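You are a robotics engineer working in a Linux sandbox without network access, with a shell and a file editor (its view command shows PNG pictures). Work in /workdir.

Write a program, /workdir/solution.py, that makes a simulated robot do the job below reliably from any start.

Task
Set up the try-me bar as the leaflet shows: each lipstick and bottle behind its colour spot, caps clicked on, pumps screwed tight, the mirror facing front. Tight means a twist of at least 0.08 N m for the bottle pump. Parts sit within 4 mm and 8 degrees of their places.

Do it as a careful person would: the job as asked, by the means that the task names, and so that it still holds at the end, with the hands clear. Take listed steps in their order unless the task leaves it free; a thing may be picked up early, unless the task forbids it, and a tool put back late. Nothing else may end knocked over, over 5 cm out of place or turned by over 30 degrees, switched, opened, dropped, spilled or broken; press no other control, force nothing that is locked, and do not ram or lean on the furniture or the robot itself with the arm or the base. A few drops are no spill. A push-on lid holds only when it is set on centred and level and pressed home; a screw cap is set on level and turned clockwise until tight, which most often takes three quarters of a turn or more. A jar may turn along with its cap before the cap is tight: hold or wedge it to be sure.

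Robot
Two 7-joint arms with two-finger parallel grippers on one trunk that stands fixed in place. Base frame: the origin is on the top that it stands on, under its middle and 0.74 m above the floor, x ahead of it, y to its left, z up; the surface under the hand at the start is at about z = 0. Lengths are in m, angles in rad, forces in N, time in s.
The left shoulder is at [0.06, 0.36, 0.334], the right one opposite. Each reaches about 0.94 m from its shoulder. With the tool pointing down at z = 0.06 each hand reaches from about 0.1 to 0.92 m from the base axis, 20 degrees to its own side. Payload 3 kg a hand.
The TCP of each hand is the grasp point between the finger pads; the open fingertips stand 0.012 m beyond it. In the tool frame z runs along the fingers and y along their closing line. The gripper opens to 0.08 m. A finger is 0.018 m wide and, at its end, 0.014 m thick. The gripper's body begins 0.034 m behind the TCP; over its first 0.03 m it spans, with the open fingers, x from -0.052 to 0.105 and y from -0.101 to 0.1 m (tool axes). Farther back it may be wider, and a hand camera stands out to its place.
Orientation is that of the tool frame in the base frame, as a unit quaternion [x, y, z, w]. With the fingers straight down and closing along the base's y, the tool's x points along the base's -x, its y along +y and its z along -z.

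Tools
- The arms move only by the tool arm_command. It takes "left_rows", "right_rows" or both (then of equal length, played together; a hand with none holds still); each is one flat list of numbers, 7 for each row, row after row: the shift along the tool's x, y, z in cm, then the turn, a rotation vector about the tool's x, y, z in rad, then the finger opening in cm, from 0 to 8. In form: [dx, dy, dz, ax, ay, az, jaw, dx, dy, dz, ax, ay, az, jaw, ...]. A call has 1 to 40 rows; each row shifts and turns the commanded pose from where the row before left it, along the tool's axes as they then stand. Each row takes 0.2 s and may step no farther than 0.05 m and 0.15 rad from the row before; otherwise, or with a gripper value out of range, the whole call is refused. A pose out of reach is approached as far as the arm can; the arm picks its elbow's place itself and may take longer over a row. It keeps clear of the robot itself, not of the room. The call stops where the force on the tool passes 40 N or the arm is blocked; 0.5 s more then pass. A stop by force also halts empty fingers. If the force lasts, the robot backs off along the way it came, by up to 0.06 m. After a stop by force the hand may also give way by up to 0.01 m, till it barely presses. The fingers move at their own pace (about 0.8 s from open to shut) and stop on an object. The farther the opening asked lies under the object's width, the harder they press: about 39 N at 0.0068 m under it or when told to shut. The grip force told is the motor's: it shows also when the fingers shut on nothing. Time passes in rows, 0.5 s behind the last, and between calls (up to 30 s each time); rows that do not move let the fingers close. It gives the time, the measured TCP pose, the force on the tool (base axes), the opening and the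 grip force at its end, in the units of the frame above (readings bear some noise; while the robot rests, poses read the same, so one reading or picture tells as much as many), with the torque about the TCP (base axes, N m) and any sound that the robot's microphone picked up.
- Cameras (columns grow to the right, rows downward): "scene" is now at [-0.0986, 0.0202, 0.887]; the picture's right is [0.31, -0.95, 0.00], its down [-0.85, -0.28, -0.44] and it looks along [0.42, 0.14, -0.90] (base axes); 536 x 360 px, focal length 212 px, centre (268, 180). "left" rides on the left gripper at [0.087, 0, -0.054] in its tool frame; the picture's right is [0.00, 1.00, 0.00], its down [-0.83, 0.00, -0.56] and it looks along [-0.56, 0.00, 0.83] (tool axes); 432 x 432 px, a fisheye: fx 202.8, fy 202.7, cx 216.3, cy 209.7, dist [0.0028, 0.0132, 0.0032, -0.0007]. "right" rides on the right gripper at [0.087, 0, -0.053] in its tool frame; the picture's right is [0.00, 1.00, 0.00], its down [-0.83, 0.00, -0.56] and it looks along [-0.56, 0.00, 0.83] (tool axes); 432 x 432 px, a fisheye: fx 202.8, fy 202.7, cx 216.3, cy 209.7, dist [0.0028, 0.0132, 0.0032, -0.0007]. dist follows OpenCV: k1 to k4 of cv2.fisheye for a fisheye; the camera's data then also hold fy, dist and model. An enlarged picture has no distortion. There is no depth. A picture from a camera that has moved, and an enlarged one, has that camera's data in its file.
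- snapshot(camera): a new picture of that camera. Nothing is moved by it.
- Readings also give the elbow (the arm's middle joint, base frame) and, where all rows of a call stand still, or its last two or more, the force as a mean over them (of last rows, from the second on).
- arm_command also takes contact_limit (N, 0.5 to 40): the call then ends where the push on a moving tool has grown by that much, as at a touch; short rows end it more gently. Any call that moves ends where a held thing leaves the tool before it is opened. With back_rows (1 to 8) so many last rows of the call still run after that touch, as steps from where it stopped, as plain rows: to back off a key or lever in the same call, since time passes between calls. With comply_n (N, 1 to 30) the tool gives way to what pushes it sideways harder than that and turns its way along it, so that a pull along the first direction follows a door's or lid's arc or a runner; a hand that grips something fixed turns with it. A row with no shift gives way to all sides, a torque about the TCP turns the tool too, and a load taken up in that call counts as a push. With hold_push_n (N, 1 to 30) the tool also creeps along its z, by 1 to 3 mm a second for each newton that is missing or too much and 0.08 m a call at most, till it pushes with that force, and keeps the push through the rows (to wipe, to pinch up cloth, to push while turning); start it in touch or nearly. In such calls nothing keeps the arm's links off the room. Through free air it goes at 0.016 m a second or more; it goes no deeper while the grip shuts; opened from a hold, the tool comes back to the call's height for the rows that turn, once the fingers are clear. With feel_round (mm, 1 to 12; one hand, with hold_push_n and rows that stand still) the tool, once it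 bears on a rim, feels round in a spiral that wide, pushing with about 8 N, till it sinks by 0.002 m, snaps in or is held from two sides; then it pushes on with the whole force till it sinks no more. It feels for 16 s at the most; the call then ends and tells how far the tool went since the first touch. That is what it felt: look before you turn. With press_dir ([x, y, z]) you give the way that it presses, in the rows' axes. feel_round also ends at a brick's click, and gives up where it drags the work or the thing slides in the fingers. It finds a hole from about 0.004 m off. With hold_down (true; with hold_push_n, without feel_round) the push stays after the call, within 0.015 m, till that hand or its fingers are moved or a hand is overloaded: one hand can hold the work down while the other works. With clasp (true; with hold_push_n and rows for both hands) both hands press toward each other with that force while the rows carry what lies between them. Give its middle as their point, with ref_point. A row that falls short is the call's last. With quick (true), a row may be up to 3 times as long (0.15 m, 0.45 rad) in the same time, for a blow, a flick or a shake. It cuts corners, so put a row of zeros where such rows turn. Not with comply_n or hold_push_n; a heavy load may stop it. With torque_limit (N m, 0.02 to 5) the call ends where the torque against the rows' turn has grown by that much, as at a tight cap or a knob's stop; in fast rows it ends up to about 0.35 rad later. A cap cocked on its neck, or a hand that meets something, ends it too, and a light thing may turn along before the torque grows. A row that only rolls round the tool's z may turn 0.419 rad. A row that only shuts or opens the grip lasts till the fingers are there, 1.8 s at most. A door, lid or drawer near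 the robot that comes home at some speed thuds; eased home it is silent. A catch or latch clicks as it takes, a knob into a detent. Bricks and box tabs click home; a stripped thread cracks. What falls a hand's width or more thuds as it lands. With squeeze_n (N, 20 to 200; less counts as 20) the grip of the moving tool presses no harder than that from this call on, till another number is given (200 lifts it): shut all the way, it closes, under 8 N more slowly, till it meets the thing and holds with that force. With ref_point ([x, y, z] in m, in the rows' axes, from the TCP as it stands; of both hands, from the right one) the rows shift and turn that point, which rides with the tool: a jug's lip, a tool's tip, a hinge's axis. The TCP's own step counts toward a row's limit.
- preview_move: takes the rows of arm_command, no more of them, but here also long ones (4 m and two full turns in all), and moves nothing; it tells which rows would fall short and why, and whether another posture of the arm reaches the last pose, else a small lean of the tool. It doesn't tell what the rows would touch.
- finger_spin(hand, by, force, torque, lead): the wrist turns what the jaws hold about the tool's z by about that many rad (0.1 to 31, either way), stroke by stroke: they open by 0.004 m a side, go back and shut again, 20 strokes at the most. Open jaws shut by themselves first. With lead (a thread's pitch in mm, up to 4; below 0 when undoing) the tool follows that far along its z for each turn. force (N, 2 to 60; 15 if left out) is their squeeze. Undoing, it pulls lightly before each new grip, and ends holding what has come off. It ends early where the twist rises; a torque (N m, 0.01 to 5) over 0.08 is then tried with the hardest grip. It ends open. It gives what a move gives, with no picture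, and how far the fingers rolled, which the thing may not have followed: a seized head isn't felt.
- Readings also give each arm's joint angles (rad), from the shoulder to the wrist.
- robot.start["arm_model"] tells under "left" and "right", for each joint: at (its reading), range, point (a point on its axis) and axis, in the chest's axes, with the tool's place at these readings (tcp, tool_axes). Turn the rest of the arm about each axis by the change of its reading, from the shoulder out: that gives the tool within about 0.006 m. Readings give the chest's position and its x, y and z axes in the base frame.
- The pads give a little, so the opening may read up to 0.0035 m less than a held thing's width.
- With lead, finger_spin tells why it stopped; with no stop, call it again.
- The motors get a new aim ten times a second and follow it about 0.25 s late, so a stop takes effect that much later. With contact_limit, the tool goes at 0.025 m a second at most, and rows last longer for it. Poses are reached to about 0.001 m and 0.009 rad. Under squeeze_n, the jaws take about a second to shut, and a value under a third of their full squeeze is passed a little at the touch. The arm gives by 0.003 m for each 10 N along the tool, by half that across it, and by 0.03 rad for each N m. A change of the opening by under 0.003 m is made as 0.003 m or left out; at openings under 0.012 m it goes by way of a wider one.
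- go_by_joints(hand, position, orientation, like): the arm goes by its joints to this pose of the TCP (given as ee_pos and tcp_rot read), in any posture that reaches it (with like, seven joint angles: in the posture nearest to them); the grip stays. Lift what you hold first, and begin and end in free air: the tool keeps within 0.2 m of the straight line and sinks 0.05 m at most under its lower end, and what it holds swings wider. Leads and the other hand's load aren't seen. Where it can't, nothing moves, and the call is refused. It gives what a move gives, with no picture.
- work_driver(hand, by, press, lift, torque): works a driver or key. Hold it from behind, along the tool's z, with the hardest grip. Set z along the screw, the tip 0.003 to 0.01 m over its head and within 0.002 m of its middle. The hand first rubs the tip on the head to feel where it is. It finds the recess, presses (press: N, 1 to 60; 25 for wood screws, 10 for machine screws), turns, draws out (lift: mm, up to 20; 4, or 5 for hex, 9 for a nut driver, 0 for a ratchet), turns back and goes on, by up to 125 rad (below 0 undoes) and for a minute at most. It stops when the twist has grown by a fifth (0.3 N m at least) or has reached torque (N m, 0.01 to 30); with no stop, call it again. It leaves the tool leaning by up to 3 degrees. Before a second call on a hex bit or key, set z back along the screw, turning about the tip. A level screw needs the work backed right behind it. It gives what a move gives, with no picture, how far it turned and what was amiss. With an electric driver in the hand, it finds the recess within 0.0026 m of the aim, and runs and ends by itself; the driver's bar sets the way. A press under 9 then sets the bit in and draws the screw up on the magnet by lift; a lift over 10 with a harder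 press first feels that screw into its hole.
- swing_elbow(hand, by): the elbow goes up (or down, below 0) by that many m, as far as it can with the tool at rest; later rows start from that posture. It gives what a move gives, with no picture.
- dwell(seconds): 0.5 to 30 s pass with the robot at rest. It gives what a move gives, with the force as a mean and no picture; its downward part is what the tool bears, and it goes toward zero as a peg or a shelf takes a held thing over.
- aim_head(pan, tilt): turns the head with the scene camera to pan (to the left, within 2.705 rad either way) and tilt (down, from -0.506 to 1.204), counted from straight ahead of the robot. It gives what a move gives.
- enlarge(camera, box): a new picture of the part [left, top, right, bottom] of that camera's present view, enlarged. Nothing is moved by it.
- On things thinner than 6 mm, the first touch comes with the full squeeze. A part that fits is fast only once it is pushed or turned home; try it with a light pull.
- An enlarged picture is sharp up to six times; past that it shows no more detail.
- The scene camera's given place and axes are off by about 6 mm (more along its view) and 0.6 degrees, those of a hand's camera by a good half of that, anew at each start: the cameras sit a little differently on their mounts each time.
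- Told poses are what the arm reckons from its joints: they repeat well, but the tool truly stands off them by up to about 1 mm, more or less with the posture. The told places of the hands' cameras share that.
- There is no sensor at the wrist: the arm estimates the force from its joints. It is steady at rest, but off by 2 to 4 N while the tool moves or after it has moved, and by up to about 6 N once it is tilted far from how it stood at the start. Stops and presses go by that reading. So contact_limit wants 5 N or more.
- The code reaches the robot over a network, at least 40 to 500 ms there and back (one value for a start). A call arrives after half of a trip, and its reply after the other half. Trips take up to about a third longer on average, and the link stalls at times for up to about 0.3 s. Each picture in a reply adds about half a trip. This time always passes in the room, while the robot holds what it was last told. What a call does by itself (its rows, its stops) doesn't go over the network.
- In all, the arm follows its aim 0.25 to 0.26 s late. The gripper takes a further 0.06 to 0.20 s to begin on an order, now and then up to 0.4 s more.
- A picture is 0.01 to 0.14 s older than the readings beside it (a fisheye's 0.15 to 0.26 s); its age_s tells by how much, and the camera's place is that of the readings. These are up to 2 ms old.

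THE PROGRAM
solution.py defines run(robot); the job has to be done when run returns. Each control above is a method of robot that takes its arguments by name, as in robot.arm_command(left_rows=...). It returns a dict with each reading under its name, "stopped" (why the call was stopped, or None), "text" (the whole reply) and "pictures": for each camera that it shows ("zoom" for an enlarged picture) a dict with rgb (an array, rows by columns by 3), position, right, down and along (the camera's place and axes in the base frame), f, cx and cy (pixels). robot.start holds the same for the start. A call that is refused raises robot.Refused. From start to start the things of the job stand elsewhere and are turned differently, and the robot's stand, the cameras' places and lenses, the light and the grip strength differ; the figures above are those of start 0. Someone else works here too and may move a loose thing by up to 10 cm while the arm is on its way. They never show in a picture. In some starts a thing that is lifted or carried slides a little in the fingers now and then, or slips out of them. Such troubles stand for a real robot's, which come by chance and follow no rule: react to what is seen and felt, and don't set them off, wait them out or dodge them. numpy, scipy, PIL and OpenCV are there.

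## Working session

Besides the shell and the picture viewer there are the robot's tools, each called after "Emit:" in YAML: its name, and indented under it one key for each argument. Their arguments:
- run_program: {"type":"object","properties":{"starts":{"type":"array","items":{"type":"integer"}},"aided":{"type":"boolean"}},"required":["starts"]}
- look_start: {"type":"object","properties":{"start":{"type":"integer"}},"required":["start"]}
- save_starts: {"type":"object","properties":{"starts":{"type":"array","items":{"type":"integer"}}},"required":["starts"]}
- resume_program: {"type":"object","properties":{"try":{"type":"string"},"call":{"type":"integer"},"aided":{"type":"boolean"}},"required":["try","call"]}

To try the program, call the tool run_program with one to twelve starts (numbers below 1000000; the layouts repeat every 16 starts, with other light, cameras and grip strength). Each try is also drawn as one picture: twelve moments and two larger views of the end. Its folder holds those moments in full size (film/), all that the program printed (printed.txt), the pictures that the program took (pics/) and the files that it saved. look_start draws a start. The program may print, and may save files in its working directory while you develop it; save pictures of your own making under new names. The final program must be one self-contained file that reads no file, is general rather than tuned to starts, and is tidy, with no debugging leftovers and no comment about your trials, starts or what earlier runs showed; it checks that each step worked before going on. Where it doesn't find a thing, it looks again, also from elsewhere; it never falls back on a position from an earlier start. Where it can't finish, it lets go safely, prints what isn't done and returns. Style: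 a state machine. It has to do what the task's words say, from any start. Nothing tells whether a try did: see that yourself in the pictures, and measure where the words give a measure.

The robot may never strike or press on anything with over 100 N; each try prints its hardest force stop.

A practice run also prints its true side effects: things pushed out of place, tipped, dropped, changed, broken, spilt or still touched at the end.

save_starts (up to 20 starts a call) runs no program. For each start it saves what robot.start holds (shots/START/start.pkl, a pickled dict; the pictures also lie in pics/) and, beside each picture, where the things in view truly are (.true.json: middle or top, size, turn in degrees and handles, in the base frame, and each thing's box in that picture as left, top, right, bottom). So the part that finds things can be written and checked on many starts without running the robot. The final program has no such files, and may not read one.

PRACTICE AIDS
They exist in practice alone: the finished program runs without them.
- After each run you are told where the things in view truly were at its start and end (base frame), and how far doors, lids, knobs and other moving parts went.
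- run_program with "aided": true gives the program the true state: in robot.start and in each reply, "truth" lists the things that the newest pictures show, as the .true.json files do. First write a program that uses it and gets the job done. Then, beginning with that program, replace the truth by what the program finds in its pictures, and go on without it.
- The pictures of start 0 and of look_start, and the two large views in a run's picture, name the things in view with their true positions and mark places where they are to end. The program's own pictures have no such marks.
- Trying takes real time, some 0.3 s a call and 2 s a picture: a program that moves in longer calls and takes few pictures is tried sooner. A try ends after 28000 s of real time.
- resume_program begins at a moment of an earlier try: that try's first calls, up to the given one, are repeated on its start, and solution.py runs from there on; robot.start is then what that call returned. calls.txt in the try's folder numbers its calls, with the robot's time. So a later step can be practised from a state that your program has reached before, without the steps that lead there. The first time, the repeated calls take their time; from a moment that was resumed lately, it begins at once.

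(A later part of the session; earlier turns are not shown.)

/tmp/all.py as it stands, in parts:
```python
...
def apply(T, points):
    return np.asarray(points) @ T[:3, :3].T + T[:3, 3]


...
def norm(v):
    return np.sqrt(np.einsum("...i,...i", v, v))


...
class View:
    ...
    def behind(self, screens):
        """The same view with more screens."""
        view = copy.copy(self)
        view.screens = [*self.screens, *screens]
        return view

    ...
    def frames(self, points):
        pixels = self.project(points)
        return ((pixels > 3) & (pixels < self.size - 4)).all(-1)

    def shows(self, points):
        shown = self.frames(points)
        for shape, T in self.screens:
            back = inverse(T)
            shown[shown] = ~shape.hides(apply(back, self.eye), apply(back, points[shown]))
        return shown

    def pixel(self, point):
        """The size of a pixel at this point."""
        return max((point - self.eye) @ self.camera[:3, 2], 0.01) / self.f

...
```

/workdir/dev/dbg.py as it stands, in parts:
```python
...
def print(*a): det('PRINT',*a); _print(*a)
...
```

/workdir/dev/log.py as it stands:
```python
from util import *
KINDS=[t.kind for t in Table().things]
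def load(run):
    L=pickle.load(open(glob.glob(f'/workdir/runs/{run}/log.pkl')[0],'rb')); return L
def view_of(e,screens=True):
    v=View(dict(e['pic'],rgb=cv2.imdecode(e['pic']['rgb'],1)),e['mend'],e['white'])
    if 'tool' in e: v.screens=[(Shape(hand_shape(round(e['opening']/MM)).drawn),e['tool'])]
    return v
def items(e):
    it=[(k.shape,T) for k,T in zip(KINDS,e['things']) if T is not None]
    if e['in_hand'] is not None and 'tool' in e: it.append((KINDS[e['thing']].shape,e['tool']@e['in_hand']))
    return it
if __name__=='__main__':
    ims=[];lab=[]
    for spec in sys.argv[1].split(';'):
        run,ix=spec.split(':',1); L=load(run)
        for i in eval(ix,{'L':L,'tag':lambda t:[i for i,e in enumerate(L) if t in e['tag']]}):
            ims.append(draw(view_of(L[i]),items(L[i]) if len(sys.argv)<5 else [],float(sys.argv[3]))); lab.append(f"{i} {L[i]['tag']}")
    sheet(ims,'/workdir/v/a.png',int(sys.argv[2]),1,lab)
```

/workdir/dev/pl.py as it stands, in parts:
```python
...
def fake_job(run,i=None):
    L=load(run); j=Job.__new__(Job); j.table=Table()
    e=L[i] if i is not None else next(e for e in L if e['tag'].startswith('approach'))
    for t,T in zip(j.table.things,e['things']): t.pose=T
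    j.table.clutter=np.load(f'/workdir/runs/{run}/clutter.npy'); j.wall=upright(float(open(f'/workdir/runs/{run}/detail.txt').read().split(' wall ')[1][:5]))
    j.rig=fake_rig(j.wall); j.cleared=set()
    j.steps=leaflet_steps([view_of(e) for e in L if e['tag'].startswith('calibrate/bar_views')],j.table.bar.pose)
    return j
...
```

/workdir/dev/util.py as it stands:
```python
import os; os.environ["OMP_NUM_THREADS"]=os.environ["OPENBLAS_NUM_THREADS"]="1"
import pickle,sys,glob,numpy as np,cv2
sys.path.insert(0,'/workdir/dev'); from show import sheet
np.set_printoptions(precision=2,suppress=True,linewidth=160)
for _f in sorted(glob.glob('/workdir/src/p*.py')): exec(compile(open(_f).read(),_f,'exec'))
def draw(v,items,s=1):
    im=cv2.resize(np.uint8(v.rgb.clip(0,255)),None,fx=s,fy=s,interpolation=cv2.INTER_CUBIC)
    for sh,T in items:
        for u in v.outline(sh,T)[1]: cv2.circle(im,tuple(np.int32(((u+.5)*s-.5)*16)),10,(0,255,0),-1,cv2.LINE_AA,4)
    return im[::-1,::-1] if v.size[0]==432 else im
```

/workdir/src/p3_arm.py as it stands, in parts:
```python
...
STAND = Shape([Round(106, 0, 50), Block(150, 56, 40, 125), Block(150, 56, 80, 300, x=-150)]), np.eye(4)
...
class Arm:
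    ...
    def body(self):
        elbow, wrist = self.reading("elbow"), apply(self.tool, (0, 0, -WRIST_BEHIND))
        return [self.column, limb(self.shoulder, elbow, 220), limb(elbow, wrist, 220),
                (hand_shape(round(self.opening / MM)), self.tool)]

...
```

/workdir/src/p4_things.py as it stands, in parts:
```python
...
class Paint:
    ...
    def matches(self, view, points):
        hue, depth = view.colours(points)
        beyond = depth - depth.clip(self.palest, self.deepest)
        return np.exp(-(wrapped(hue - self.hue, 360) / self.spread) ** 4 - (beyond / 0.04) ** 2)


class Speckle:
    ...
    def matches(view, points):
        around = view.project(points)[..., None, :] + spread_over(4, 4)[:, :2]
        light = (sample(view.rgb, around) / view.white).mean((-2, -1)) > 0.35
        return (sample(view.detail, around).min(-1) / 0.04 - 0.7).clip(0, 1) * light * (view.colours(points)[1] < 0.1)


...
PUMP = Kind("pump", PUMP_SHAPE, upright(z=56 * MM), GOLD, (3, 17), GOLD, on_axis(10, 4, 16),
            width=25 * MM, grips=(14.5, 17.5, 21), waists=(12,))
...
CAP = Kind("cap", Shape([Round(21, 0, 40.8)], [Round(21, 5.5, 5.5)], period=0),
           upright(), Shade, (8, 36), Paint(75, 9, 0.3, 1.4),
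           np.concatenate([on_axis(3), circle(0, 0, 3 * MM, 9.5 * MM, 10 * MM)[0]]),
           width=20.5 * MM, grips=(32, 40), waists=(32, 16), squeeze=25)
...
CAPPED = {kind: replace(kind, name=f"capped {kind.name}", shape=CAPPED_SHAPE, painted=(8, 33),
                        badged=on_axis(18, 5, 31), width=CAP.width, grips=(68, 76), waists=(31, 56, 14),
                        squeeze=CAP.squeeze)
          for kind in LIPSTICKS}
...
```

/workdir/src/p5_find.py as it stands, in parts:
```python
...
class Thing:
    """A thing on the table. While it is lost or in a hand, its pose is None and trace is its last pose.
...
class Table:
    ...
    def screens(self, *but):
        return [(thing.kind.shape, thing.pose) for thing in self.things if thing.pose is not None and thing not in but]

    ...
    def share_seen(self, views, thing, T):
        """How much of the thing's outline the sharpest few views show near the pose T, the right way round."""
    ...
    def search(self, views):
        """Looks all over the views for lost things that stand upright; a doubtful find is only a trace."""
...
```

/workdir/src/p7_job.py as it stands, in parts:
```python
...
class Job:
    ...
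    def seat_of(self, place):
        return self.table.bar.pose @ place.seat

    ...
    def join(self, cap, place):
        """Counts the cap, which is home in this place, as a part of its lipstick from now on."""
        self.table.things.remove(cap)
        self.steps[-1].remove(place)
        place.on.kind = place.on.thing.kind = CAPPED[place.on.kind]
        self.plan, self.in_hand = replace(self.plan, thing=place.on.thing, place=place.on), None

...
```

```bash
cd /workdir; grep -nE "PRINT|round#|^survey|^==|MOVED" runs/037_start89/detail.txt | sed -E 's/survey (t=[0-9.]+ wall [0-9.]+ bar[^]]*\]).*/survey \1/' | cut -c1-170 | head -64
```

```text
2:survey t=160.3 wall 0.685 bar[348 -21]
3:== t=160.3 pecan bottle->pecan bottle right cost 3.1 h54 tilt12 w36 at [ 356. -251.] cpu 1.3
9:PRINT carry: the right hand has lost what it held
15:survey t=294.9 wall 0.685 bar[348 -21]
16:  round#41+4 pecan bottle lead [ 364 -289   34] like 0.46 at [ 378.4 -313.9   18. ] lean 90 axis [ 0.3  -0.95 -0.  ] cpu 11
18:== t=323.0 pecan bottle->drag right cost 44.4 h31 tilt62 w36 at [ 368. -279.] cpu 4.4 FALLEN 90 lean 0/0 to [ 395. -154.   18.]
23:  round#47+4 pecan bottle lead [ 406 -188   18] like 0.58 at [ 407.1 -194.6   18. ] lean 90 axis [ 0.31 -0.95  0.  ] cpu 11
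25:== t=392.5 swab pot->aside right cost 64.0 h51 tilt-0 w36 at [ 450. -241.] cpu 7.0
35:== t=451.4 buff bottle->buff bottle right cost 92.8 h60 tilt24 w36 at [ 442. -337.] cpu 4.6
40:  MOVED pecan tester bottle [ 0.41 -0.19  0.02] tilt 90 from [array([ 0.36, -0.25,  0.04])] seen at seat/measure_load 58
41:  MOVED swab pot [ 0.55 -0.38  0.04] tilt 0 from [array([ 0.45, -0.24,  0.04])] seen at seat/measure_load 58
50:== t=497.9 pecan bottle->bed right cost 90.7 h46 tilt74 w36 at [ 396. -160.] cpu 3.5 FALLEN 90 lean 16/16 to [ 471. -210.   18.]
58:  round#64+4 pecan bottle lead [ 435 -209   18] like 0.53 at [ 435.8 -211.1   18. ] lean 90 axis [-1.   -0.01  0.  ] cpu 8
60:== t=554.9 pecan bottle->pecan bottle left cost 58.5 h46 tilt58 w36 at [ 472. -211.] cpu 1.4 FALLEN 90 lean 32/58 to [403.   7.  10.]
72:== t=620.6 pump->pump of the buff bottle left cost 9.2 h14 tilt-0 w25 at [ 284. -266.] cpu 2.3
77:== t=630.1 pump->pump of the buff bottle left cost 9.2 h14 tilt-0 w25 at [ 284. -266.] cpu 2.4
82:== t=630.1 pump->pump of the buff bottle left cost 9.4 h14 tilt-0 w25 at [ 284. -266.] cpu 2.4
89:PRINT DROP pump row front bot.pum[ 183. -123.   14.]/93
90:PRINT carry: lost
101:survey t=742.6 wall 0.685 bar[348 -21]
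102:  round#90+4 pump lead [ 189 -139   16] like 0.57 at [ 183.4 -123.    13.6] lean 93 axis [ 0.01 -1.   -0.05] cpu 10
104:== t=771.6 pump->bed left cost 79.1 h12 tilt-74 w25 at [ 183. -127.] cpu 8.5 FALLEN 93 lean 19/16 to [497. 431.  12.]
112:  round#97+4 pump lead [495 435  12] like 0.51 at [493.8 431.5  13.9] lean 94 axis [ 0.49 -0.87 -0.07] cpu 9
114:== t=860.1 pump->bed left cost 65.7 h12 tilt-90 w25 at [496. 428.] cpu 8.4 FALLEN 94 lean 4/0 to [497. 431.  12.]
122:  round#104+4 pump lead [495 435  12] like 0.55 at [493.6 434.1  13.7] lean 93 axis [ 0.51 -0.86 -0.06] cpu 9
124:== t=929.8 pump->bed left cost 65.7 h12 tilt-90 w25 at [496. 430.] cpu 8.4 FALLEN 93 lean 3/0 to [497. 431.  12.]
132:  round#111+4 pump lead [495 435  12] like 0.57 at [494.5 434.7  13.8] lean 94 axis [ 0.5  -0.86 -0.06] cpu 9
134:== t=1001.7 pump->bed left cost 65.7 h12 tilt-90 w25 at [497. 431.] cpu 8.4 FALLEN 94 lean 4/0 to [497. 431.  12.]
142:  round#118+4 pump lead [495 435  12] like 0.54 at [486.6 430.2  13.7] lean 93 axis [ 0.51 -0.86 -0.06] cpu 9
144:== t=1074.1 pump->pump of the pecan bottle left cost 39.7 h12 tilt-58 w25 at [489. 426.] cpu 1.1 FALLEN 93 lean 35/58 to [403.   7.  72.]
158:== t=1137.0 pump->pump of the pecan bottle left cost 6.2 h14 tilt-0 w25 at [403.   7.] cpu 0.1
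161:== t=1167.1 pump->pump of the buff bottle left cost 9.8 h14 tilt-0 w25 at [ 280. -329.] cpu 1.4
175:== t=1213.1 pump->pump of the buff bottle left cost 6.1 h14 tilt-0 w25 at [427.  68.] cpu 0.1
178:== t=1237.0 swab pot->swab pot right cost 1.4 h51 tilt-0 w36 at [ 551. -379.] cpu 1.1
191:== t=1286.4 mirror->mirror left cost 3.5 h110 tilt-0 w6 at [369. 388.] cpu 1.2
199:PRINT DROP mirror row end tes.mir[ 256. -186.    3.]/90
200:PRINT carry: lost
213:survey t=1402.5 wall 0.685 bar[348 -21]
214:  round#160+4 mirror lead [ 314 -184    4] like 0.66 at [ 256.5 -185.8    3. ] lean 90 axis [-0.92  0.39 -0.  ] cpu 8
216:== t=1437.8 mirror->drag left cost 33.1 h62 tilt-83 w70 at [ 314. -210.] cpu 5.5 FALLEN 90 lean 0/0 to [ 277. -195.    3.]
221:  round#166+4 mirror lead [ 219 -170    3] like 0.72 at [ 219.2 -172.6    3. ] lean 90 axis [-0.92  0.39 -0.  ] cpu 8
223:== t=1531.8 mirror->bed left cost 64.3 h98 tilt90 w70 at [ 277. -197.] cpu 6.2 FALLEN 90 lean 0/0 to [372. 327.  25.]
231:  round#173+4 mirror lead [371 388  25] like 0.81 at [373. 387.  25.] lean 90 axis [-0.  1.  0.] cpu 8
233:== t=1617.0 mirror->rest left cost 31.9 h98 tilt50 w70 at [373. 325.] cpu 0.6 FALLEN 90 lean 40/50 to [372. 389.   4.]
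245:  round#182+4 mirror lead [371 388  66] like 0.57 at [373.5 391.2  66.3] lean 2 axis [0.03 0.   1.  ] cpu 9
246:== t=1693.8 mirror->mirror left cost 3.3 h110 tilt-0 w6 at [371. 391.] cpu 1.0
258:== t=1752.2 petal lipstick->petal lipstick right cost 2.9 h41 tilt-0 w20 at [300. 236.] cpu 1.1
270:== t=1807.3 plum lipstick->plum lipstick left cost 7.4 h41 tilt-0 w20 at [364. 215.] cpu 1.0
278:PRINT DROP plum lipstick row end plu.lip[427. 149.  10.]/90
279:PRINT carry: lost
297:survey t=1936.0 wall 0.685 bar[348 -21]
298:  round#214+4 petal lipstick lead [304 -44  34] like 0.32 at [310.2 -42.5  52. ] lean 0 axis [-0. -0.  1.] cpu 8
299:  round#218+4 petal lipstick lead [429 150  16] like 0.04 at [434.3 162.7  36. ] lean 29 axis [0.35 0.32 0.88] cpu 5
300:  round#222+4 petal lipstick lead [344  85  34] like 0.11 at [334.9  12.   96.5] lean 42 axis [ 0.62 -0.23  0.75] cpu 5
301:  round#226+4 petal lipstick lead [310 -41  51] like 0.31 at [310.4 -42.4  51.7] lean 0 axis [-0. -0.  1.] cpu 7
302:  round#230+4 plum lipstick lead [439 140  16] like 0.58 at [426.2 148.9   9.6] lean 90 axis [-0.82  0.57 -0.  ] cpu 7
303:PRINT examine: the petal lipstick is not in sight
314:survey t=2194.5 wall 0.685 bar[348 -21]
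315:  round#247+4 petal lipstick lead [304 -39  34] like 0.31 at [310.1 -42.6  51.8] lean 0 axis [0. 0. 1.] cpu 7
316:  round#251+4 petal lipstick lead [ 264 -149    4] like 0.00 
317:  round#255+4 petal lipstick lead [310 -41  51] like 0.31 at [310.3 -42.5  51.9] lean 0 axis [-0. -0.  1.] cpu 8
318:PRINT examine: the petal lipstick is not in sight
329:survey t=2362.8 wall 0.685 bar[348 -21]
330:  round#272+4 petal lipstick lead [304 -39  34] like 0.29 at [310.3 -42.3  51.6] lean 0 axis [ 0. -0.  1.] cpu 7
```

View /workdir/runs/037_start89/film.png

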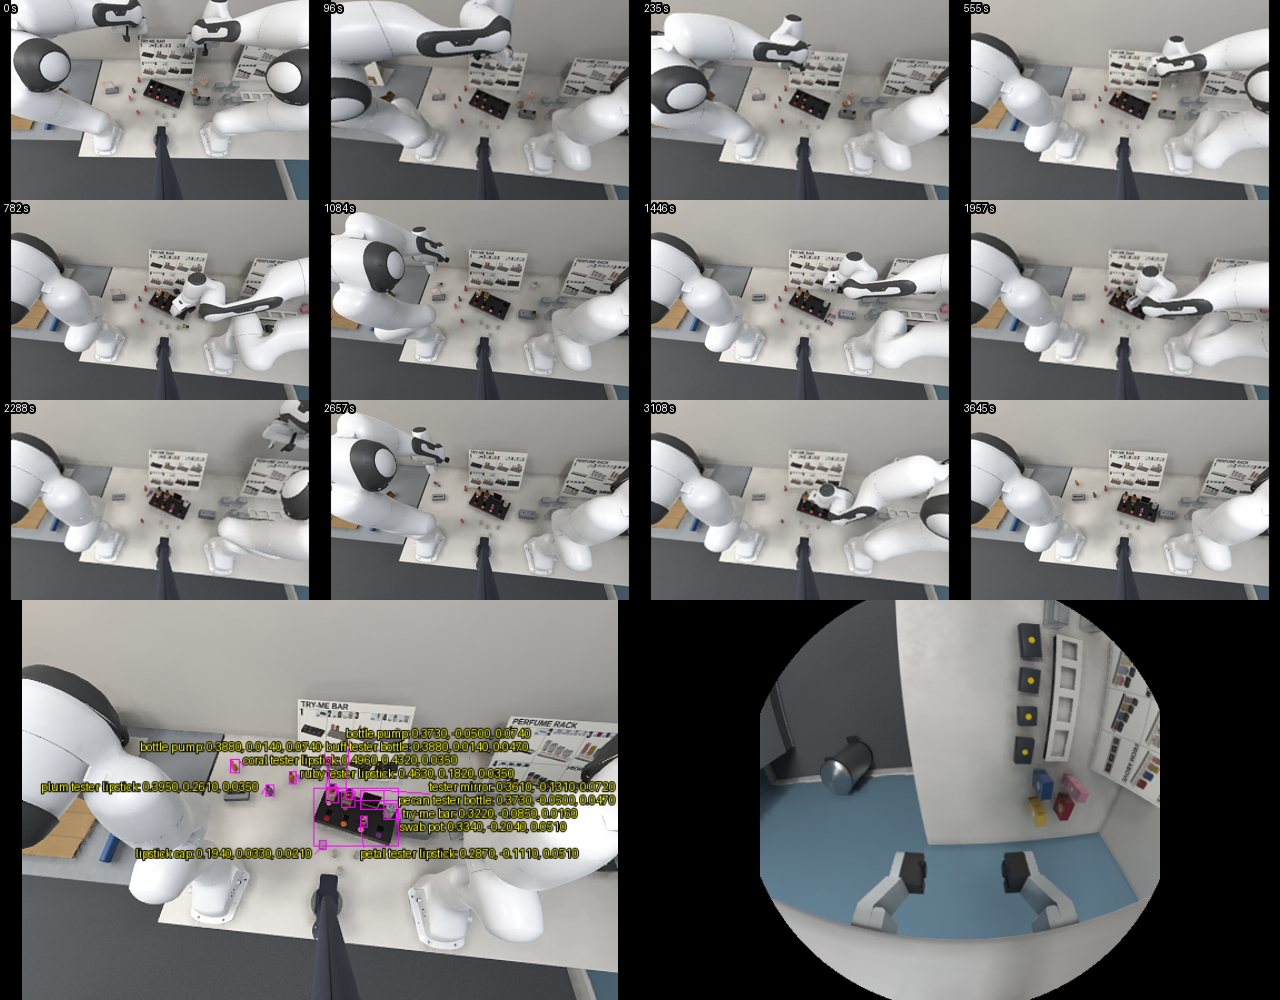

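```bash
cd /workdir; sed -n '258,297p;330,372p' runs/037_start89/detail.txt | sed -E 's/survey (t=[0-9.]+ wall [0-9.]+ bar[^]]*\]).*/survey \1/' | grep -vE "seen.*(pump|bottle|pot|mirror|bar)" | cut -c1-170; cat dev/seats.py; cd dev; python3 log.py "037_start89:[214,215,216,217]" 4 0.8
```

```text
== t=1752.2 petal lipstick->petal lipstick right cost 2.9 h41 tilt-0 w20 at [300. 236.] cpu 1.1
  close#193 reach share 0.86 [-0.2 -0.2  0. ][0.  0.  2.1]
    t=1785.6 r {'contact': 6} p=[300.2 235.4  40.3] F=[-1.3, 0.0, -0.4] o=29.4/0.0  
    t=1787.8 r {'squeeze': 200} p=[300.2 235.4  40.6] F=[-1.2, -0.1, -0.3] o=19.1/43.3  
  grip#194 [-0.6  0.7 -0.4][ 0. -0.  0.]
      true-nominal (cam,y,up) [ 0.1 -0.3 -0.1] tilt 0 nominal tilt 0.2
  load#195 [ 0.3 -0.6 -0. ][ 0. -0.  0.]
  bar#196 share 0.75 [-0.4 -0.1  0. ][0. 0. 0.]
    t=1804.5 r {'contact': 6} p=[310.9 -41.9  56.3] F=[-0.9, -0.3, -0.5] o=19.1/44.0 TOUCH 
  short -0.3
    t=1805.9 r {'squeeze': 200} p=[310.9 -41.9  56.3] F=[-1.1, -0.1, -1.0] o=43.9/0.1  
  seen#197 petal lipstick 0.64
== t=1807.3 plum lipstick->plum lipstick left cost 7.4 h41 tilt-0 w20 at [364. 215.] cpu 1.0
    joints [ 1.9 -0.4 -0.8  2.  -0.3  1.4  0.3]
  close#199 reach share 0.88 [-0.7 -0.3 -0. ][-0.  -0.   1.8]
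    t=1842.1 l {'contact': 6} p=[364.1 214.6  39.6] F=[-0.4, 0.4, -1.6] o=29.7/0.0  
    t=1845.2 l {'squeeze': 200} p=[364.3 214.5  40.9] F=[0.1, 0.1, -0.6] o=19.1/44.0  
  grip#200 [ 0.1 -0.6 -0.1][-0.  0.  0.]
    t=1852.4 l {'squeeze': 200} p=[467.4 132.6 110.3] F=[-0.5, -1.7, 0.5] o=48.8/0.1  
    t=1856.0 r {'seconds': 3} p=[  46.  -839.4  450.6] F=[1.1, -0.3, 0.8] o=43.9/0.0  
PRINT DROP plum lipstick row end plu.lip[427. 149.  10.]/90
PRINT carry: lost
    t=1857.9 l {'squeeze': 200} p=[467.4 132.6 110.3] F=[-0.6, -1.7, 0.3] o=0.0/33.8  
    t=1859.1 l {'squeeze': 200} p=[467.4 132.6 110.2] F=[-0.7, -1.8, 0.4] o=9.9/0.1  
    t=1862.3 l {'squeeze': 200} p=[466.8 132.9 199.4] F=[-0.9, -0.2, -0.6] o=79.9/0.0  
    joints [ 1.2  0.5 -2.2  2.   0.4  1.5 -0.4]
    joints [ 1.1 -0.  -1.8  1.  -0.   2.1  0. ]
  seen#213 petal lipstick 0.33
  seen#213 plum lipstick 0.12
  seen#213 petal lipstick 0.33
survey t=1936.0 wall 0.685 bar[348 -21]
  round#272+4 petal lipstick lead [304 -39  34] like 0.29 at [310.3 -42.3  51.6] lean 0 axis [ 0. -0.  1.] cpu 7
  round#276+4 petal lipstick lead [339  25  82] like 0.29 at [310.  -41.7  51.6] lean 0 axis [ 0. -0.  1.] cpu 8
  round#280+4 petal lipstick lead [ 264 -149    4] like 0.00 
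  round#284+4 petal lipstick lead [310 -41  51] like 0.29 at [310.2 -42.6  51.8] lean 0 axis [-0.  0.  1.] cpu 7
  TRUE plu.lip[427. 149.  10.]/90
== t=2495.1 plum lipstick->drag left cost 30.6 h27 tilt10 w20 at [455. 129.] cpu 9.6 FALLEN 90 lean 0/0 to [435. 153.  10.]
  close#289 touch share 0.80 [-0.9 -0.4 -0. ][ 0.   0.  -1.1]
    t=2547.1 l {'contact': 6} p=[434.4 143.7  32.2] F=[1.2, -0.9, 0.1] o=0.0/34.0 TOUCH 
  short 1.1
    t=2550.8 l {'hold_pu': 7, 'press_d': [0.00027768704669797447, 0.0044609724840103514, 0.9999900112573129]} p=[412.9 166.4  32.2] F=[2.1, -2.9, 7.3] o=0.0/33.7  
  round#290+4 plum lipstick lead [405 173   9] like 0.64 at [405.  171.8   9.6] lean 90 axis [-0.82  0.58  0.  ] cpu 7
  TRUE plu.lip[406. 171.  10.]/90
== t=2573.0 plum lipstick->bed left cost 59.1 h31 tilt74 w20 at [434. 151.] cpu 7.0 FALLEN 90 lean 16/16 to [513. 466.  10.]
  close#295 reach share 0.88 [ 1.1  0.1 -0.3][-0. -0. -0.]
    t=2609.8 l {'contact': 6} p=[408.7 169.3  17.6] F=[0.3, -0.9, -1.8] o=30.0/0.1  
    t=2614.8 l {'squeeze': 200} p=[408.3 170.1  15. ] F=[0.7, -1.5, -1.1] o=19.1/44.4  
  grip#296 [-2.7 -1.4  0.5][-0.  0. -0.]
    t=2624.2 l {'contact': 6} p=[496.4 438.   15.4] F=[1.5, -1.1, -1.1] o=19.1/43.8 TOUCH 
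  short 0.4
    t=2625.7 l {'squeeze': 200} p=[495.2 437.9  15.7] F=[0.4, -1.2, -1.3] o=43.2/0.0  
  round#297+4 plum lipstick lead [495 435   9] like 0.60 at [493.3 433.7   9.6] lean 90 axis [-0.5  -0.86  0.  ] cpu 8
  TRUE plu.lip[494. 434.  10.]/90
== t=2648.4 plum lipstick->aside left cost 32.5 h31 tilt58 w20 at [511. 464.] cpu 2.0 FALLEN 90 lean 32/58 to [400. 255.   0.]
  close#302 reach share 0.86 [-1.6  0.1  1. ][0.1 0.  0.1]
    t=2682.9 l {'contact': 6} p=[497.9 439.6  18.7] F=[-0.5, -1.7, 0.6] o=29.0/0.0  
    t=2688.7 l {'squeeze': 200} p=[497.3 439.1  18.3] F=[-1.9, 0.2, -0.5] o=19.1/44.3  
  grip#303 [-0.8 -1.1  1.2][0. 0. 0.]
    t=2698.4 l {'contact': 6} p=[402.1 263.   30.3] F=[-1.4, -0.4, 1.5] o=19.1/44.3 TOUCH 
  short -2.0
    t=2699.9 l {'squeeze': 200} p=[402.1 263.   30.3] F=[-1.4, -0.5, 0.4] o=43.2/0.0  
  close#304 inspect share 0.87 [ 0.  -0.2  0.1][-0.4  0.   0.2]
== t=2701.3 plum lipstick->plum lipstick left cost 2.1 h41 tilt-0 w20 at [400. 255.] cpu 1.1
    joints [-2.2  0.5  2.2  2.  -0.4  1.4  0.3]
    joints [-2.   0.   1.9  1.  -0.   2.1  0. ]
  close#306 reach share 0.91 [ 1.3 -0.8  0. ][-0.   0.   0.1]
    t=2730.5 l {'contact': 6} p=[398.4 254.2  40.3] F=[0.0, -0.9, -0.5] o=29.0/0.0  
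    t=2736.1 l {'squeeze': 200} p=[398.9 255.1  41. ] F=[-0.9, -1.4, -1.5] o=19.1/43.8  
  grip#307 [ 0.  -1.1 -0. ][-0.  0. -0.]
  MOVED try-me bar [ 0.32 -0.08  0.02] tilt 0 from [array([ 0.35, -0.02,  0.02])] seen at seat/measure_load 308
      true-nominal (cam,y,up) [ 0.6  0.6 -1. ] tilt 4 nominal tilt 0.3
  load#308 [0.8 0.6 0. ][-0.  0. -0.]
  bar#309 share 0.37 [ 3.  -5.4  0. ][-0.   0.  -0.5]
    t=2741.9 l {} p=[290.2 -98.7 101.9] F=[2.3, 8.7, 11.5] o=19.1/43.9 stopped in row 2 (left hand): the force on the tool passed its limit at 50 N (the readings are from
import sys,re,glob
f=lambda s:re.sub(r'\s+',' ',s).replace('[ ','[').replace(' ]',']')
for run in sorted(glob.glob(f'/workdir/runs/{sys.argv[1]}/detail.txt')):
    out='#'+run.split('/')[-2]; t=''
    for l in open(run):
        t=(re.search(r't=(\d+)',l) or [0,t])[1]
        if l.startswith('=='):
            m=re.search(r't=\S+ (\S+).*->(.*) (left|right) cost (\S+) h(\S+) tilt(\S+) w(\d+)',l); head=f" | {m[1][:3]}{'*'*(m[2]=='aside')}{m[3][0].upper()}{float(m[4]):.0f}"+(f"t{m[6]}" if int(m[6]) else '')+'E'*(m[7]=='70')
        elif 'grip#' in l: out+=head
        elif 'load#' in l:
            z=float(re.search(r'\[(.*?)\]',l)[1].split()[2])
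            if z>1.2: out+=f' slid{z:.0f}'
        elif l.startswith('  short'): z=float(l.split()[1]); out+=f' {z:.0f}' if z>1.5 or z<-2.5 else '.'
        elif "'contact': 19" in l or "'contact': 25" in l: out+='!'
        elif 'UNREACH' in l: out+=' U'
        elif 'PRINT' in l or 'thud' in l: out+=' <'+f(l).replace('PRINT ','')[-110:]+f'@{t}>'
    print(out)
```

View /workdir/v/a.png

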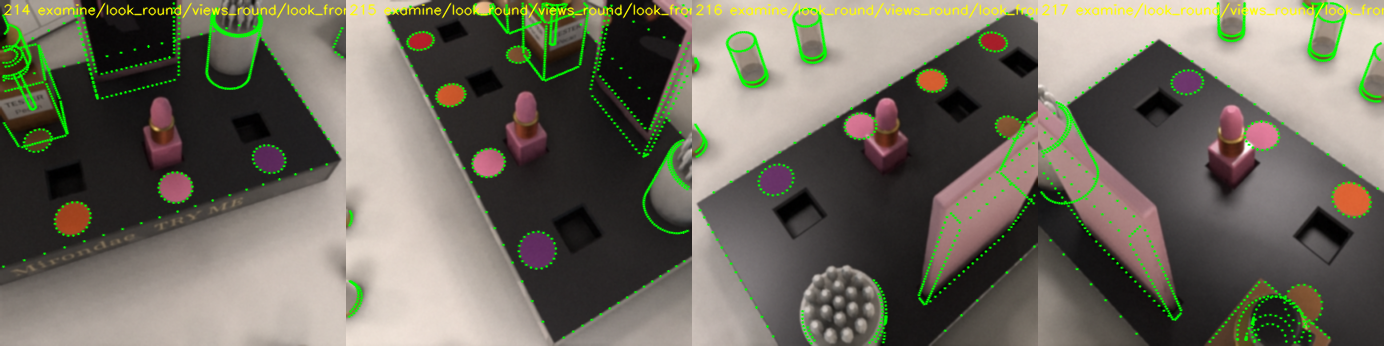

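```bash
cd /workdir; sed -n '372,520p' runs/037_start89/detail.txt | sed -E 's/survey (t=[0-9.]+ wall [0-9.]+ bar[^]]*\])/survey \1/; s/stopped in row.*passed its limit/STOP/; s/\(the readings.*//' | grep -vE "squeeze|joints|true-nom|close#|grip#|load#|MOVED" | cut -c1-260 | head -70
```

```text
    t=2741.9 l {} p=[290.2 -98.7 101.9] F=[2.3, 8.7, 11.5] o=19.1/43.9 STOP at 50 N 
PRINT seat: the left arm did not get there (STOP at 50 N 
  bar#311 share 0.34 [ 3.2 -5.7  0. ][-0.   0.  -0.7]
    t=2746.3 l {} p=[ 289.  -101.5  102.7] F=[2.5, 5.6, 4.3] o=19.1/44.0 STOP at 47 N 
PRINT seat: the left arm did not get there (STOP at 47 N 
    t=2754.8 l {'contact': 6} p=[398.8 254.1  42.5] F=[-1.3, -0.8, 0.1] o=19.1/43.8 TOUCH 
  short 1.5
== t=2757.6 plum lipstick->plum lipstick right cost 2.7 h41 tilt-0 w20 at [400. 256.] cpu 1.0
    t=2790.8 r {'contact': 6} p=[400.7 256.   39.5] F=[2.2, 0.1, -1.5] o=30.0/0.1  
  bar#317 share 0.34 [ 2.7 -6.3  0. ][-0.   0.  -0.9]
    t=2802.2 r {} p=[290.2 -97.2 101.4] F=[2.2, 3.7, 2.4] o=19.1/43.8 STOP at 50 N 
PRINT seat: the right arm did not get there (STOP at 50 N 
  bar#319 share 0.31 [ 2.9 -7.7  0. ][-0.  0. -1.]
    t=2806.6 r {} p=[288.6 -98.1 101.5] F=[2.8, 6.2, 2.8] o=19.1/44.0 STOP at 45 N 
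PRINT seat: the right arm did not get there (STOP at 45 N 
    t=2815.2 r {'contact': 6} p=[399.3 255.6  41.5] F=[0.8, -1.8, 1.2] o=19.1/44.6 TOUCH 
  short 0.3
== t=2818.0 coral lipstick->coral lipstick right cost 6.0 h41 tilt-12 w20 at [188. 167.] cpu 1.2
    t=2843.4 r {'contact': 6} p=[185.9 167.6  41.3] F=[0.9, 0.2, -0.6] o=29.0/0.1  
  bar#325 share 0.11 
PRINT seat: the bar is not where it was
  bar#327 share 0.12 
PRINT seat: the bar is not where it was
    t=2867.7 r {'contact': 6} p=[186.3 167.4  41.1] F=[0.7, -0.3, 0.6] o=18.8/44.0 TOUCH 
  short -0.1
== t=2870.5 coral lipstick->coral lipstick left cost 9.2 h41 tilt24 w20 at [186. 167.] cpu 1.2
    t=2903.5 l {'contact': 6} p=[186.6 166.6  41.3] F=[-1.0, -1.5, -0.8] o=29.0/0.0  
  bar#333 share 0.25 
PRINT seat: the bar is not where it was
  bar#335 share 0.24 
PRINT seat: the bar is not where it was
    t=2928.6 l {'contact': 6} p=[187.  165.7  43.4] F=[-0.6, 0.2, 0.4] o=18.8/44.0 TOUCH 
    t=2929.8 l {'contact': 9} p=[187.1 165.6  43.4] F=[-0.3, -0.3, 0.0] o=18.8/43.8 TOUCH 
  short 2.3
== t=2932.7 coral lipstick->coral lipstick right cost 11.2 h41 tilt12 w20 at [186. 165.] cpu 1.1
    t=2964.6 r {'contact': 6} p=[187.  165.1  41.1] F=[0.2, -1.1, -0.2] o=30.0/0.1  
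  bar#341 share 0.10 
PRINT seat: the bar is not where it was
  bar#343 share 0.11 
PRINT seat: the bar is not where it was
    t=2988.7 r {'contact': 6} p=[187.1 164.6  41.5] F=[-0.1, -0.9, 0.4] o=18.8/43.4 TOUCH 
  short -0.2
== t=2991.5 plum lipstick->plum lipstick left cost 12.0 h41 tilt24 w20 at [400. 255.] cpu 1.1
    t=3028.8 l {'contact': 6} p=[399.8 254.3  40.5] F=[1.8, -0.5, 0.7] o=30.0/0.0  
    t=3044.5 l {} p=[ 288.8 -109.1  126.5] F=[-0.2, 0.1, 3.7] o=19.1/44.4 STOP at 40 N 
PRINT carry: the left arm did not get there (STOP at 40 N 
    t=3047.0 l {} p=[ 288.5 -110.1  126.3] F=[-1.2, -0.7, 4.6] o=19.1/43.3 STOP at 45 N 
PRINT carry: the left arm did not get there (STOP at 45 N 
    t=3061.6 l {'contact': 6} p=[400.5 255.4  40.3] F=[0.5, -0.8, 0.5] o=19.1/43.9 TOUCH 
  short -0.6
== t=3064.2 plum lipstick->plum lipstick right cost 13.3 h41 tilt12 w20 at [402. 255.] cpu 1.1
    t=3098.5 r {'contact': 6} p=[401.7 254.9  42.1] F=[1.0, -0.8, 0.2] o=30.0/0.0  
    t=3108.4 r {} p=[ 288.3 -102.3  126.5] F=[1.5, 0.0, 3.6] o=19.1/43.9 STOP at 40 N 
PRINT carry: the right arm did not get there (STOP at 40 N 
    t=3110.8 r {} p=[ 289.7 -101.1  126.4] F=[0.8, 1.0, 4.2] o=19.1/43.9 STOP at 43 N 
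PRINT carry: the right arm did not get there (STOP at 43 N 
    t=3122.8 r {'contact': 6} p=[398.5 257.   40.7] F=[0.9, -0.6, 0.5] o=19.1/43.7 TOUCH 
  short -0.1
== t=3125.4 coral lipstick->aside left cost 14.2 h41 tilt24 w20 at [187. 165.] cpu 4.9
    t=3162.5 l {'contact': 6} p=[186.8 164.7  40.3] F=[-0.4, -1.1, -1.0] o=30.0/0.1  
    t=3176.7 l {'contact': 6} p=[497.  433.7  40.8] F=[-1.1, -2.6, -1.5] o=19.1/43.8 TOUCH 
  short 0.1
== t=3179.6 coral lipstick->coral lipstick left cost 3.9 h41 tilt-12 w20 at [497. 434.] cpu 1.1
    t=3204.9 l {'contact': 6} p=[497.  433.   41.4] F=[1.0, -1.6, -1.2] o=29.0/0.0  
  bar#362 share 0.15 
PRINT seat: the bar is not where it was
  bar#364 share 0.14 
PRINT seat: the bar is not where it was
    t=3226.0 l {'contact': 6} p=[496.9 433.   41.6] F=[-0.7, -0.6, 1.4] o=18.8/43.9 TOUCH 
```

```bash
cd /workdir/dev; cat > cs.py <<'EOF'
from ld import *
kinds={k.name:k for k in [*KINDS,*CAPPED.values()]}
def colour(table,views,thing,T):
    pts=apply(T,thing.kind.badged); sc=table.screens(thing); m=[]
    vs=sorted((v.behind(sc) for v in views if v.frames(pts).all()),key=lambda v:v.pixel(pts[0]))
    for v in vs[:4]: m+=list(thing.kind.badge.matches(v,pts)[v.shows(pts)])
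    return np.sum(m)/(len(m)+.5)
def one(run):
    L=load(run); out=[]; j=fake_job(run)
    idx=[k for k,e in enumerate(L) if e['tag']=='survey'][:3]+[k for k,e in enumerate(L) if e['tag']=='inspect'][::2]
    for i in idx:
        if i+1>=len(L): continue
        e=L[i]
        if e['tag']=='survey':
            vs=[];k=i
            while L[k]['tag'].startswith('survey') and (k==i or L[k]['tag']!='survey'):
                u=L[k];k-=1
                if 'backdrop' in u['tag']: continue
                j.rig.readings=u['readings']; vs.append(view_of(u).behind([STAND,*([a.column for a in j.rig.arms if a.side==u['hand']] or [p for a in j.rig.arms for p in a.body()])]))
        else: vs=[view_of(e)]
        s=e if e['tag']=='survey' and i>40 else L[i+1]
        j.table.things=[Thing(kinds[k],T) for k,T in zip(s['kinds'],s['things'])]; j.table.bar,j.table.leaflet=j.table.things[:2]
        for p in j.places:
            T=j.seat_of(p)
            if p.kind is CAP: continue
            th=[t for t in j.table.things if t.pose is not None and norm((t.pose-T)[:3,3])<.008]
            if e['tag']=='inspect' and not(th and th[0] is j.table.things[e['thing']]): continue
            if p.kind is PUMP and not th and not any(t.pose is not None and norm((t.pose-j.seat_of(p.on))[:3,3])<.008 for t in j.table.things): continue
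            t=th[0] if th else Thing(p.kind); T=t.pose if th else T
            out.append((run,i,e['tag'],t.kind.name,bool(th),j.table.share_seen(vs,t,T),colour(j.table,vs,t,T)))
    return out
if __name__=='__main__':
    import multiprocessing as mp
    runs=[d.split('/')[-2] for d in sorted(glob.glob('/workdir/runs/03[2467]*/log.pkl'))]
    cv2.setNumThreads(1); R=sum(mp.Pool(2).map(one,runs,1),[]); pickle.dump(R,open('cs.pkl','wb'))
    for name in sorted({r[3] for r in R}):
        o=f'{name[:16]:16}'
        for tag,there in (('survey',False),('survey',True),('inspect',True)):
            a=np.array([r[5:] for r in R if r[3]==name and r[2]==tag and r[4]==there])
            q=(50,95,100) if not there else (0,5,50)
            o+=f' | {tag[0]}{int(there)} n{len(a):3} '+(' '.join(str(np.int32(100*np.percentile(a[:,k],q))) for k in (0,1)) if len(a) else '')
        print(o)
EOF
time python3 cs.py
```

```text
buff bottle      | s0 n 31 [18 24 26] [0 6 9] | s1 n 23 [46 59 68] [37 70 93] | i1 n  2 [85 85 89] [93 93 94]
capped coral lip | s0 n  0  | s1 n  3 [64 64 65] [27 28 33] | i1 n 14 [72 73 77] [0 0 0]
capped petal lip | s0 n  0  | s1 n  1 [63 63 63] [16 16 16] | i1 n  7 [75 75 77] [0 0 0]
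capped plum lips | s0 n  0  | s1 n  0  | i1 n  9 [71 72 76] [0 0 0]
capped ruby lips | s0 n  0  | s1 n  3 [62 63 68] [22 22 23] | i1 n  8 [48 52 74] [0 0 0]
coral lipstick   | s0 n 45 [19 26 32] [0 0 0] | s1 n  6 [44 46 52] [74 75 77] | i1 n  9 [59 61 68] [61 61 63]
mirror           | s0 n 40 [28 36 50] [0 0 4] | s1 n 14 [65 66 70] [82 85 91] | i1 n  3 [66 68 82] [80 81 92]
pecan bottle     | s0 n 28 [17 23 25] [0 0 0] | s1 n 26 [57 62 69] [71 72 84] | i1 n 20 [83 85 87] [38 57 83]
petal lipstick   | s0 n 43 [19 26 53] [ 0  0 78] | s1 n 10 [39 40 46] [63 63 68] | i1 n 17 [63 64 71] [11 30 63]
plum lipstick    | s0 n 44 [18 24 25] [0 0 4] | s1 n 10 [49 49 54] [64 65 67] | i1 n  4 [67 68 72] [64 64 64]
pump             | s0 n 17 [25 30 32] [ 0 20 88] | s1 n 32 [50 53 62] [ 0 17 44] | i1 n 31 [48 69 84] [ 0 39 39]
ruby lipstick    | s0 n 45 [19 28 34] [ 0  0 13] | s1 n  6 [44 45 55] [66 66 68] | i1 n 10 [58 61 70] [45 50 60]
swab pot         | s0 n 40 [16 28 34] [16 28 44] | s1 n 14 [53 54 66] [73 76 85] | i1 n 19 [81 81 84] [ 0  0 25]
real	0m43.318s
user	1m16.328s
sys	0m2.779s
```

```bash
cd /workdir/dev; sed -i 's/pts=apply(T,thing.kind.badged)/pts=apply(T,on_axis(55,60,65))/; s/if p.kind is CAP: continue/if p.kind not in LIPSTICKS: continue/' cs.py; python3 cs.py; cd ..; python3 - <<'EOF'
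import glob,re,numpy as np,collections
D=collections.defaultdict(list)
for f in sorted(glob.glob('runs/03*/detail.txt')):
    if '037_start89' in f: continue
    for l in open(f):
        if l.startswith('=='): k=re.search(r't=\S+ (.*)->(\S+)',l); k=k[1].split()[-1]+('R' if k[2]=='rest' else '')
        m=re.match(r'  bar#(\d+) share (\S+)',l)
        if m: D[k].append((float(m[2]),f.split('/')[1],m[1]))
for k,v in D.items(): print(k,len(v),np.percentile([x[0] for x in v],(0,1,5,50)),sorted(v)[:4])
EOF
for r in 85 93; do echo == $r; grep -nE "PRINT|round#|^survey|^==|TRUE" runs/037_start$r/detail.txt | sed -E 's/survey (t=[0-9.]+).*/survey \1/' | cut -c1-170 | sed -n '/DROP p/,$p' | head -24; done
```

```text
capped coral lip | s0 n  0  | s1 n  3 [64 64 65] [0 0 0] | i1 n 14 [72 73 77] [0 0 0]
capped petal lip | s0 n  0  | s1 n  1 [63 63 63] [27 27 27] | i1 n  7 [75 75 77] [0 0 0]
capped plum lips | s0 n  0  | s1 n  0  | i1 n  9 [71 72 76] [0 0 0]
capped ruby lips | s0 n  0  | s1 n  3 [62 63 68] [0 0 0] | i1 n  8 [48 52 74] [0 0 0]
coral lipstick   | s0 n 45 [19 26 32] [0 0 0] | s1 n  6 [44 46 52] [94 94 94] | i1 n  9 [59 61 68] [84 84 85]
petal lipstick   | s0 n 43 [19 26 53] [ 0  0 95] | s1 n 10 [39 40 46] [93 93 94] | i1 n 17 [63 64 71] [ 0 31 79]
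plum lipstick    | s0 n 44 [18 24 25] [0 0 2] | s1 n 10 [49 49 54] [93 94 95] | i1 n  4 [67 68 72] [81 81 82]
ruby lipstick    | s0 n 45 [19 28 34] [ 0  0 18] | s1 n  6 [44 45 55] [94 94 95] | i1 n 10 [58 61 70] [84 84 85]
mirrorR 18 [0.56   0.5651 0.5855 0.82  ] [(0.56, '030_start49', '62'), (0.59, '030_start53', '95'), (0.64, '031_start70', '119'), (0.66, '031_start73', '137')]
mirror 44 [0.58   0.5886 0.603  0.81  ] [(0.58, '036_start89', '65'), (0.6, '034_start211', '78'), (0.6, '034_start217', '70'), (0.62, '034_start218', '65')]
bottle 60 [0.68   0.68   0.7095 0.8   ] [(0.68, '031_start73', '60'), (0.68, '036_start84', '29'), (0.7, '037_start80', '29'), (0.71, '031_start70', '29')]
pump 59 [0.32   0.4302 0.657  0.89  ] [(0.32, '036_start80', '131'), (0.51, '036_start80', '133'), (0.63, '036_start80', '67'), (0.66, '036_start91', '226')]
lipstick 114 [0.62   0.6726 0.74   0.83  ] [(0.62, '034_start215', '83'), (0.67, '034_start211', '106'), (0.69, '034_start213', '85'), (0.72, '034_start217', '82')]
cap 110 [0.     0.0513 0.619  0.705 ] [(0.0, '037_start85', '268'), (0.0, '037_start85', '270'), (0.57, '034_start217', '160'), (0.6, '034_start213', '123')]
pot 26 [0.67   0.6725 0.6875 0.82  ] [(0.67, '034_start219', '59'), (0.68, '031_start79', '134'), (0.71, '037_start92', '73'), (0.73, '034_start218', '59')]
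== 85
205:PRINT DROP plum lipstick row end plu.lip[342. 266.  10.]/90
206:PRINT carry: lost
221:survey t=1302.4
222:  round#152+4 plum lipstick lead [334 245  16] like 0.52 at [342.1 266.5  10.8] lean 91 axis [ 0.35  0.94 -0.01] cpu 7
223:  TRUE plu.lip[342. 266.  10.]/90
224:== t=1330.3 coral lipstick->aside left cost 102.8 h41 tilt36 w20 at [218. 280.] cpu 14.7
233:  TRUE plu.lip[342. 266.  10.]/90
234:== t=1386.7 coral lipstick->coral lipstick left cost 9.5 h41 tilt-12 w20 at [367. 474.] cpu 15.3
247:  TRUE plu.lip[342. 266.  10.]/90
248:== t=1448.3 ruby lipstick->aside left cost 25.5 h41 tilt36 w20 at [220. 475.] cpu 16.0
257:  TRUE plu.lip[342. 266.  10.]/90
258:== t=1503.8 ruby lipstick->ruby lipstick left cost 13.2 h41 tilt-0 w20 at [551. 476.] cpu 15.5
270:  TRUE plu.lip[342. 266.  10.]/90
271:PRINT choose: the plum lipstick is not in sight, or not in reach
284:survey t=1645.2
285:  TRUE plu.lip[342. 266.  10.]/90
286:PRINT choose: the plum lipstick is not in sight, or not in reach
299:survey t=1734.9
300:  TRUE plu.lip[342. 266.  10.]/90
301:PRINT choose: the plum lipstick is not in sight, or not in reach
314:survey t=1824.5
315:  TRUE plu.lip[342. 266.  10.]/90
316:== t=1824.5 cap->cap of the petal lipstick right cost 9.0 h32 tilt-0 w20 at [171. 221.] cpu 17.3
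323:PRINT DROP cap row base plu.lip[342. 266.  10.]/90 lip.cap[  79. -137.   11.]/90
== 93
34:PRINT DROP pump row bar bot.pum[284.  96.  45.]/93
35:PRINT carry: lost
46:survey t=377.7
47:  round#53+4 pump lead [299  85  46] like 0.54 at [283.7  95.8  44.9] lean 93 axis [ 0.91 -0.4  -0.06] cpu 10
48:  TRUE bot.pum[284.  96.  45.]/93
49:== t=407.0 pump->drag left cost 22.2 h8 tilt-66 w25 at [288.  94.] cpu 2.7 FALLEN 93 lean 0/0 to [259. 107.  45.]
54:  round#59+4 pump lead [254 108  44] like 0.57 at [286.2 112.2  44.9] lean 93 axis [ 0.86 -0.51 -0.05] cpu 8
55:  TRUE bot.pum[286. 113.  46.]/93
56:== t=463.3 pump->drag left cost 23.4 h9 tilt-59 w25 at [290. 110.] cpu 2.5 FALLEN 93 lean 0/0 to [256. 130.  45.]
61:  round#65+4 pump lead [251 132  44] like 0.20 at [276.7 111.2  52.8] lean 108 axis [ 0.85 -0.43 -0.31] cpu 7
62:PRINT inspect: the pump is not where it was put
71:survey t=595.6
72:  round#82+4 pump lead [294 100  40] like 0.52 at [285.1 113.3  46.1] lean 94 axis [ 0.78 -0.62 -0.07] cpu 10
73:  TRUE bot.pum[288. 117.  46.]/93
74:== t=624.1 pump->drag right cost 25.0 h8 tilt-51 w25 at [289. 111.] cpu 3.8 FALLEN 94 lean 0/0 to [251. 140.  46.]
79:  round#88+4 pump lead [247 143  46] like 0.19 at [265.8 113.8  57.5] lean 90 axis [ 0.64 -0.77 -0.  ] cpu 7
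80:PRINT inspect: the pump is not where it was put
89:survey t=783.4
90:  round#104+4 pump lead [279  95  40] like 0.63 at [266.3 100.1  38.8] lean 82 axis [ 0.79 -0.59  0.14] cpu 10
91:  TRUE bot.pum[266. 101.  40.]/82
92:== t=812.0 cap->aside right cost 76.7 h32 tilt-0 w20 at [181.  85.] cpu 8.7
99:PRINT DROP cap row front lip.cap[204.  46.  11.]/90 bot.pum[266. 101.  40.]/82
100:PRINT carry: lost
107:survey t=969.6
```

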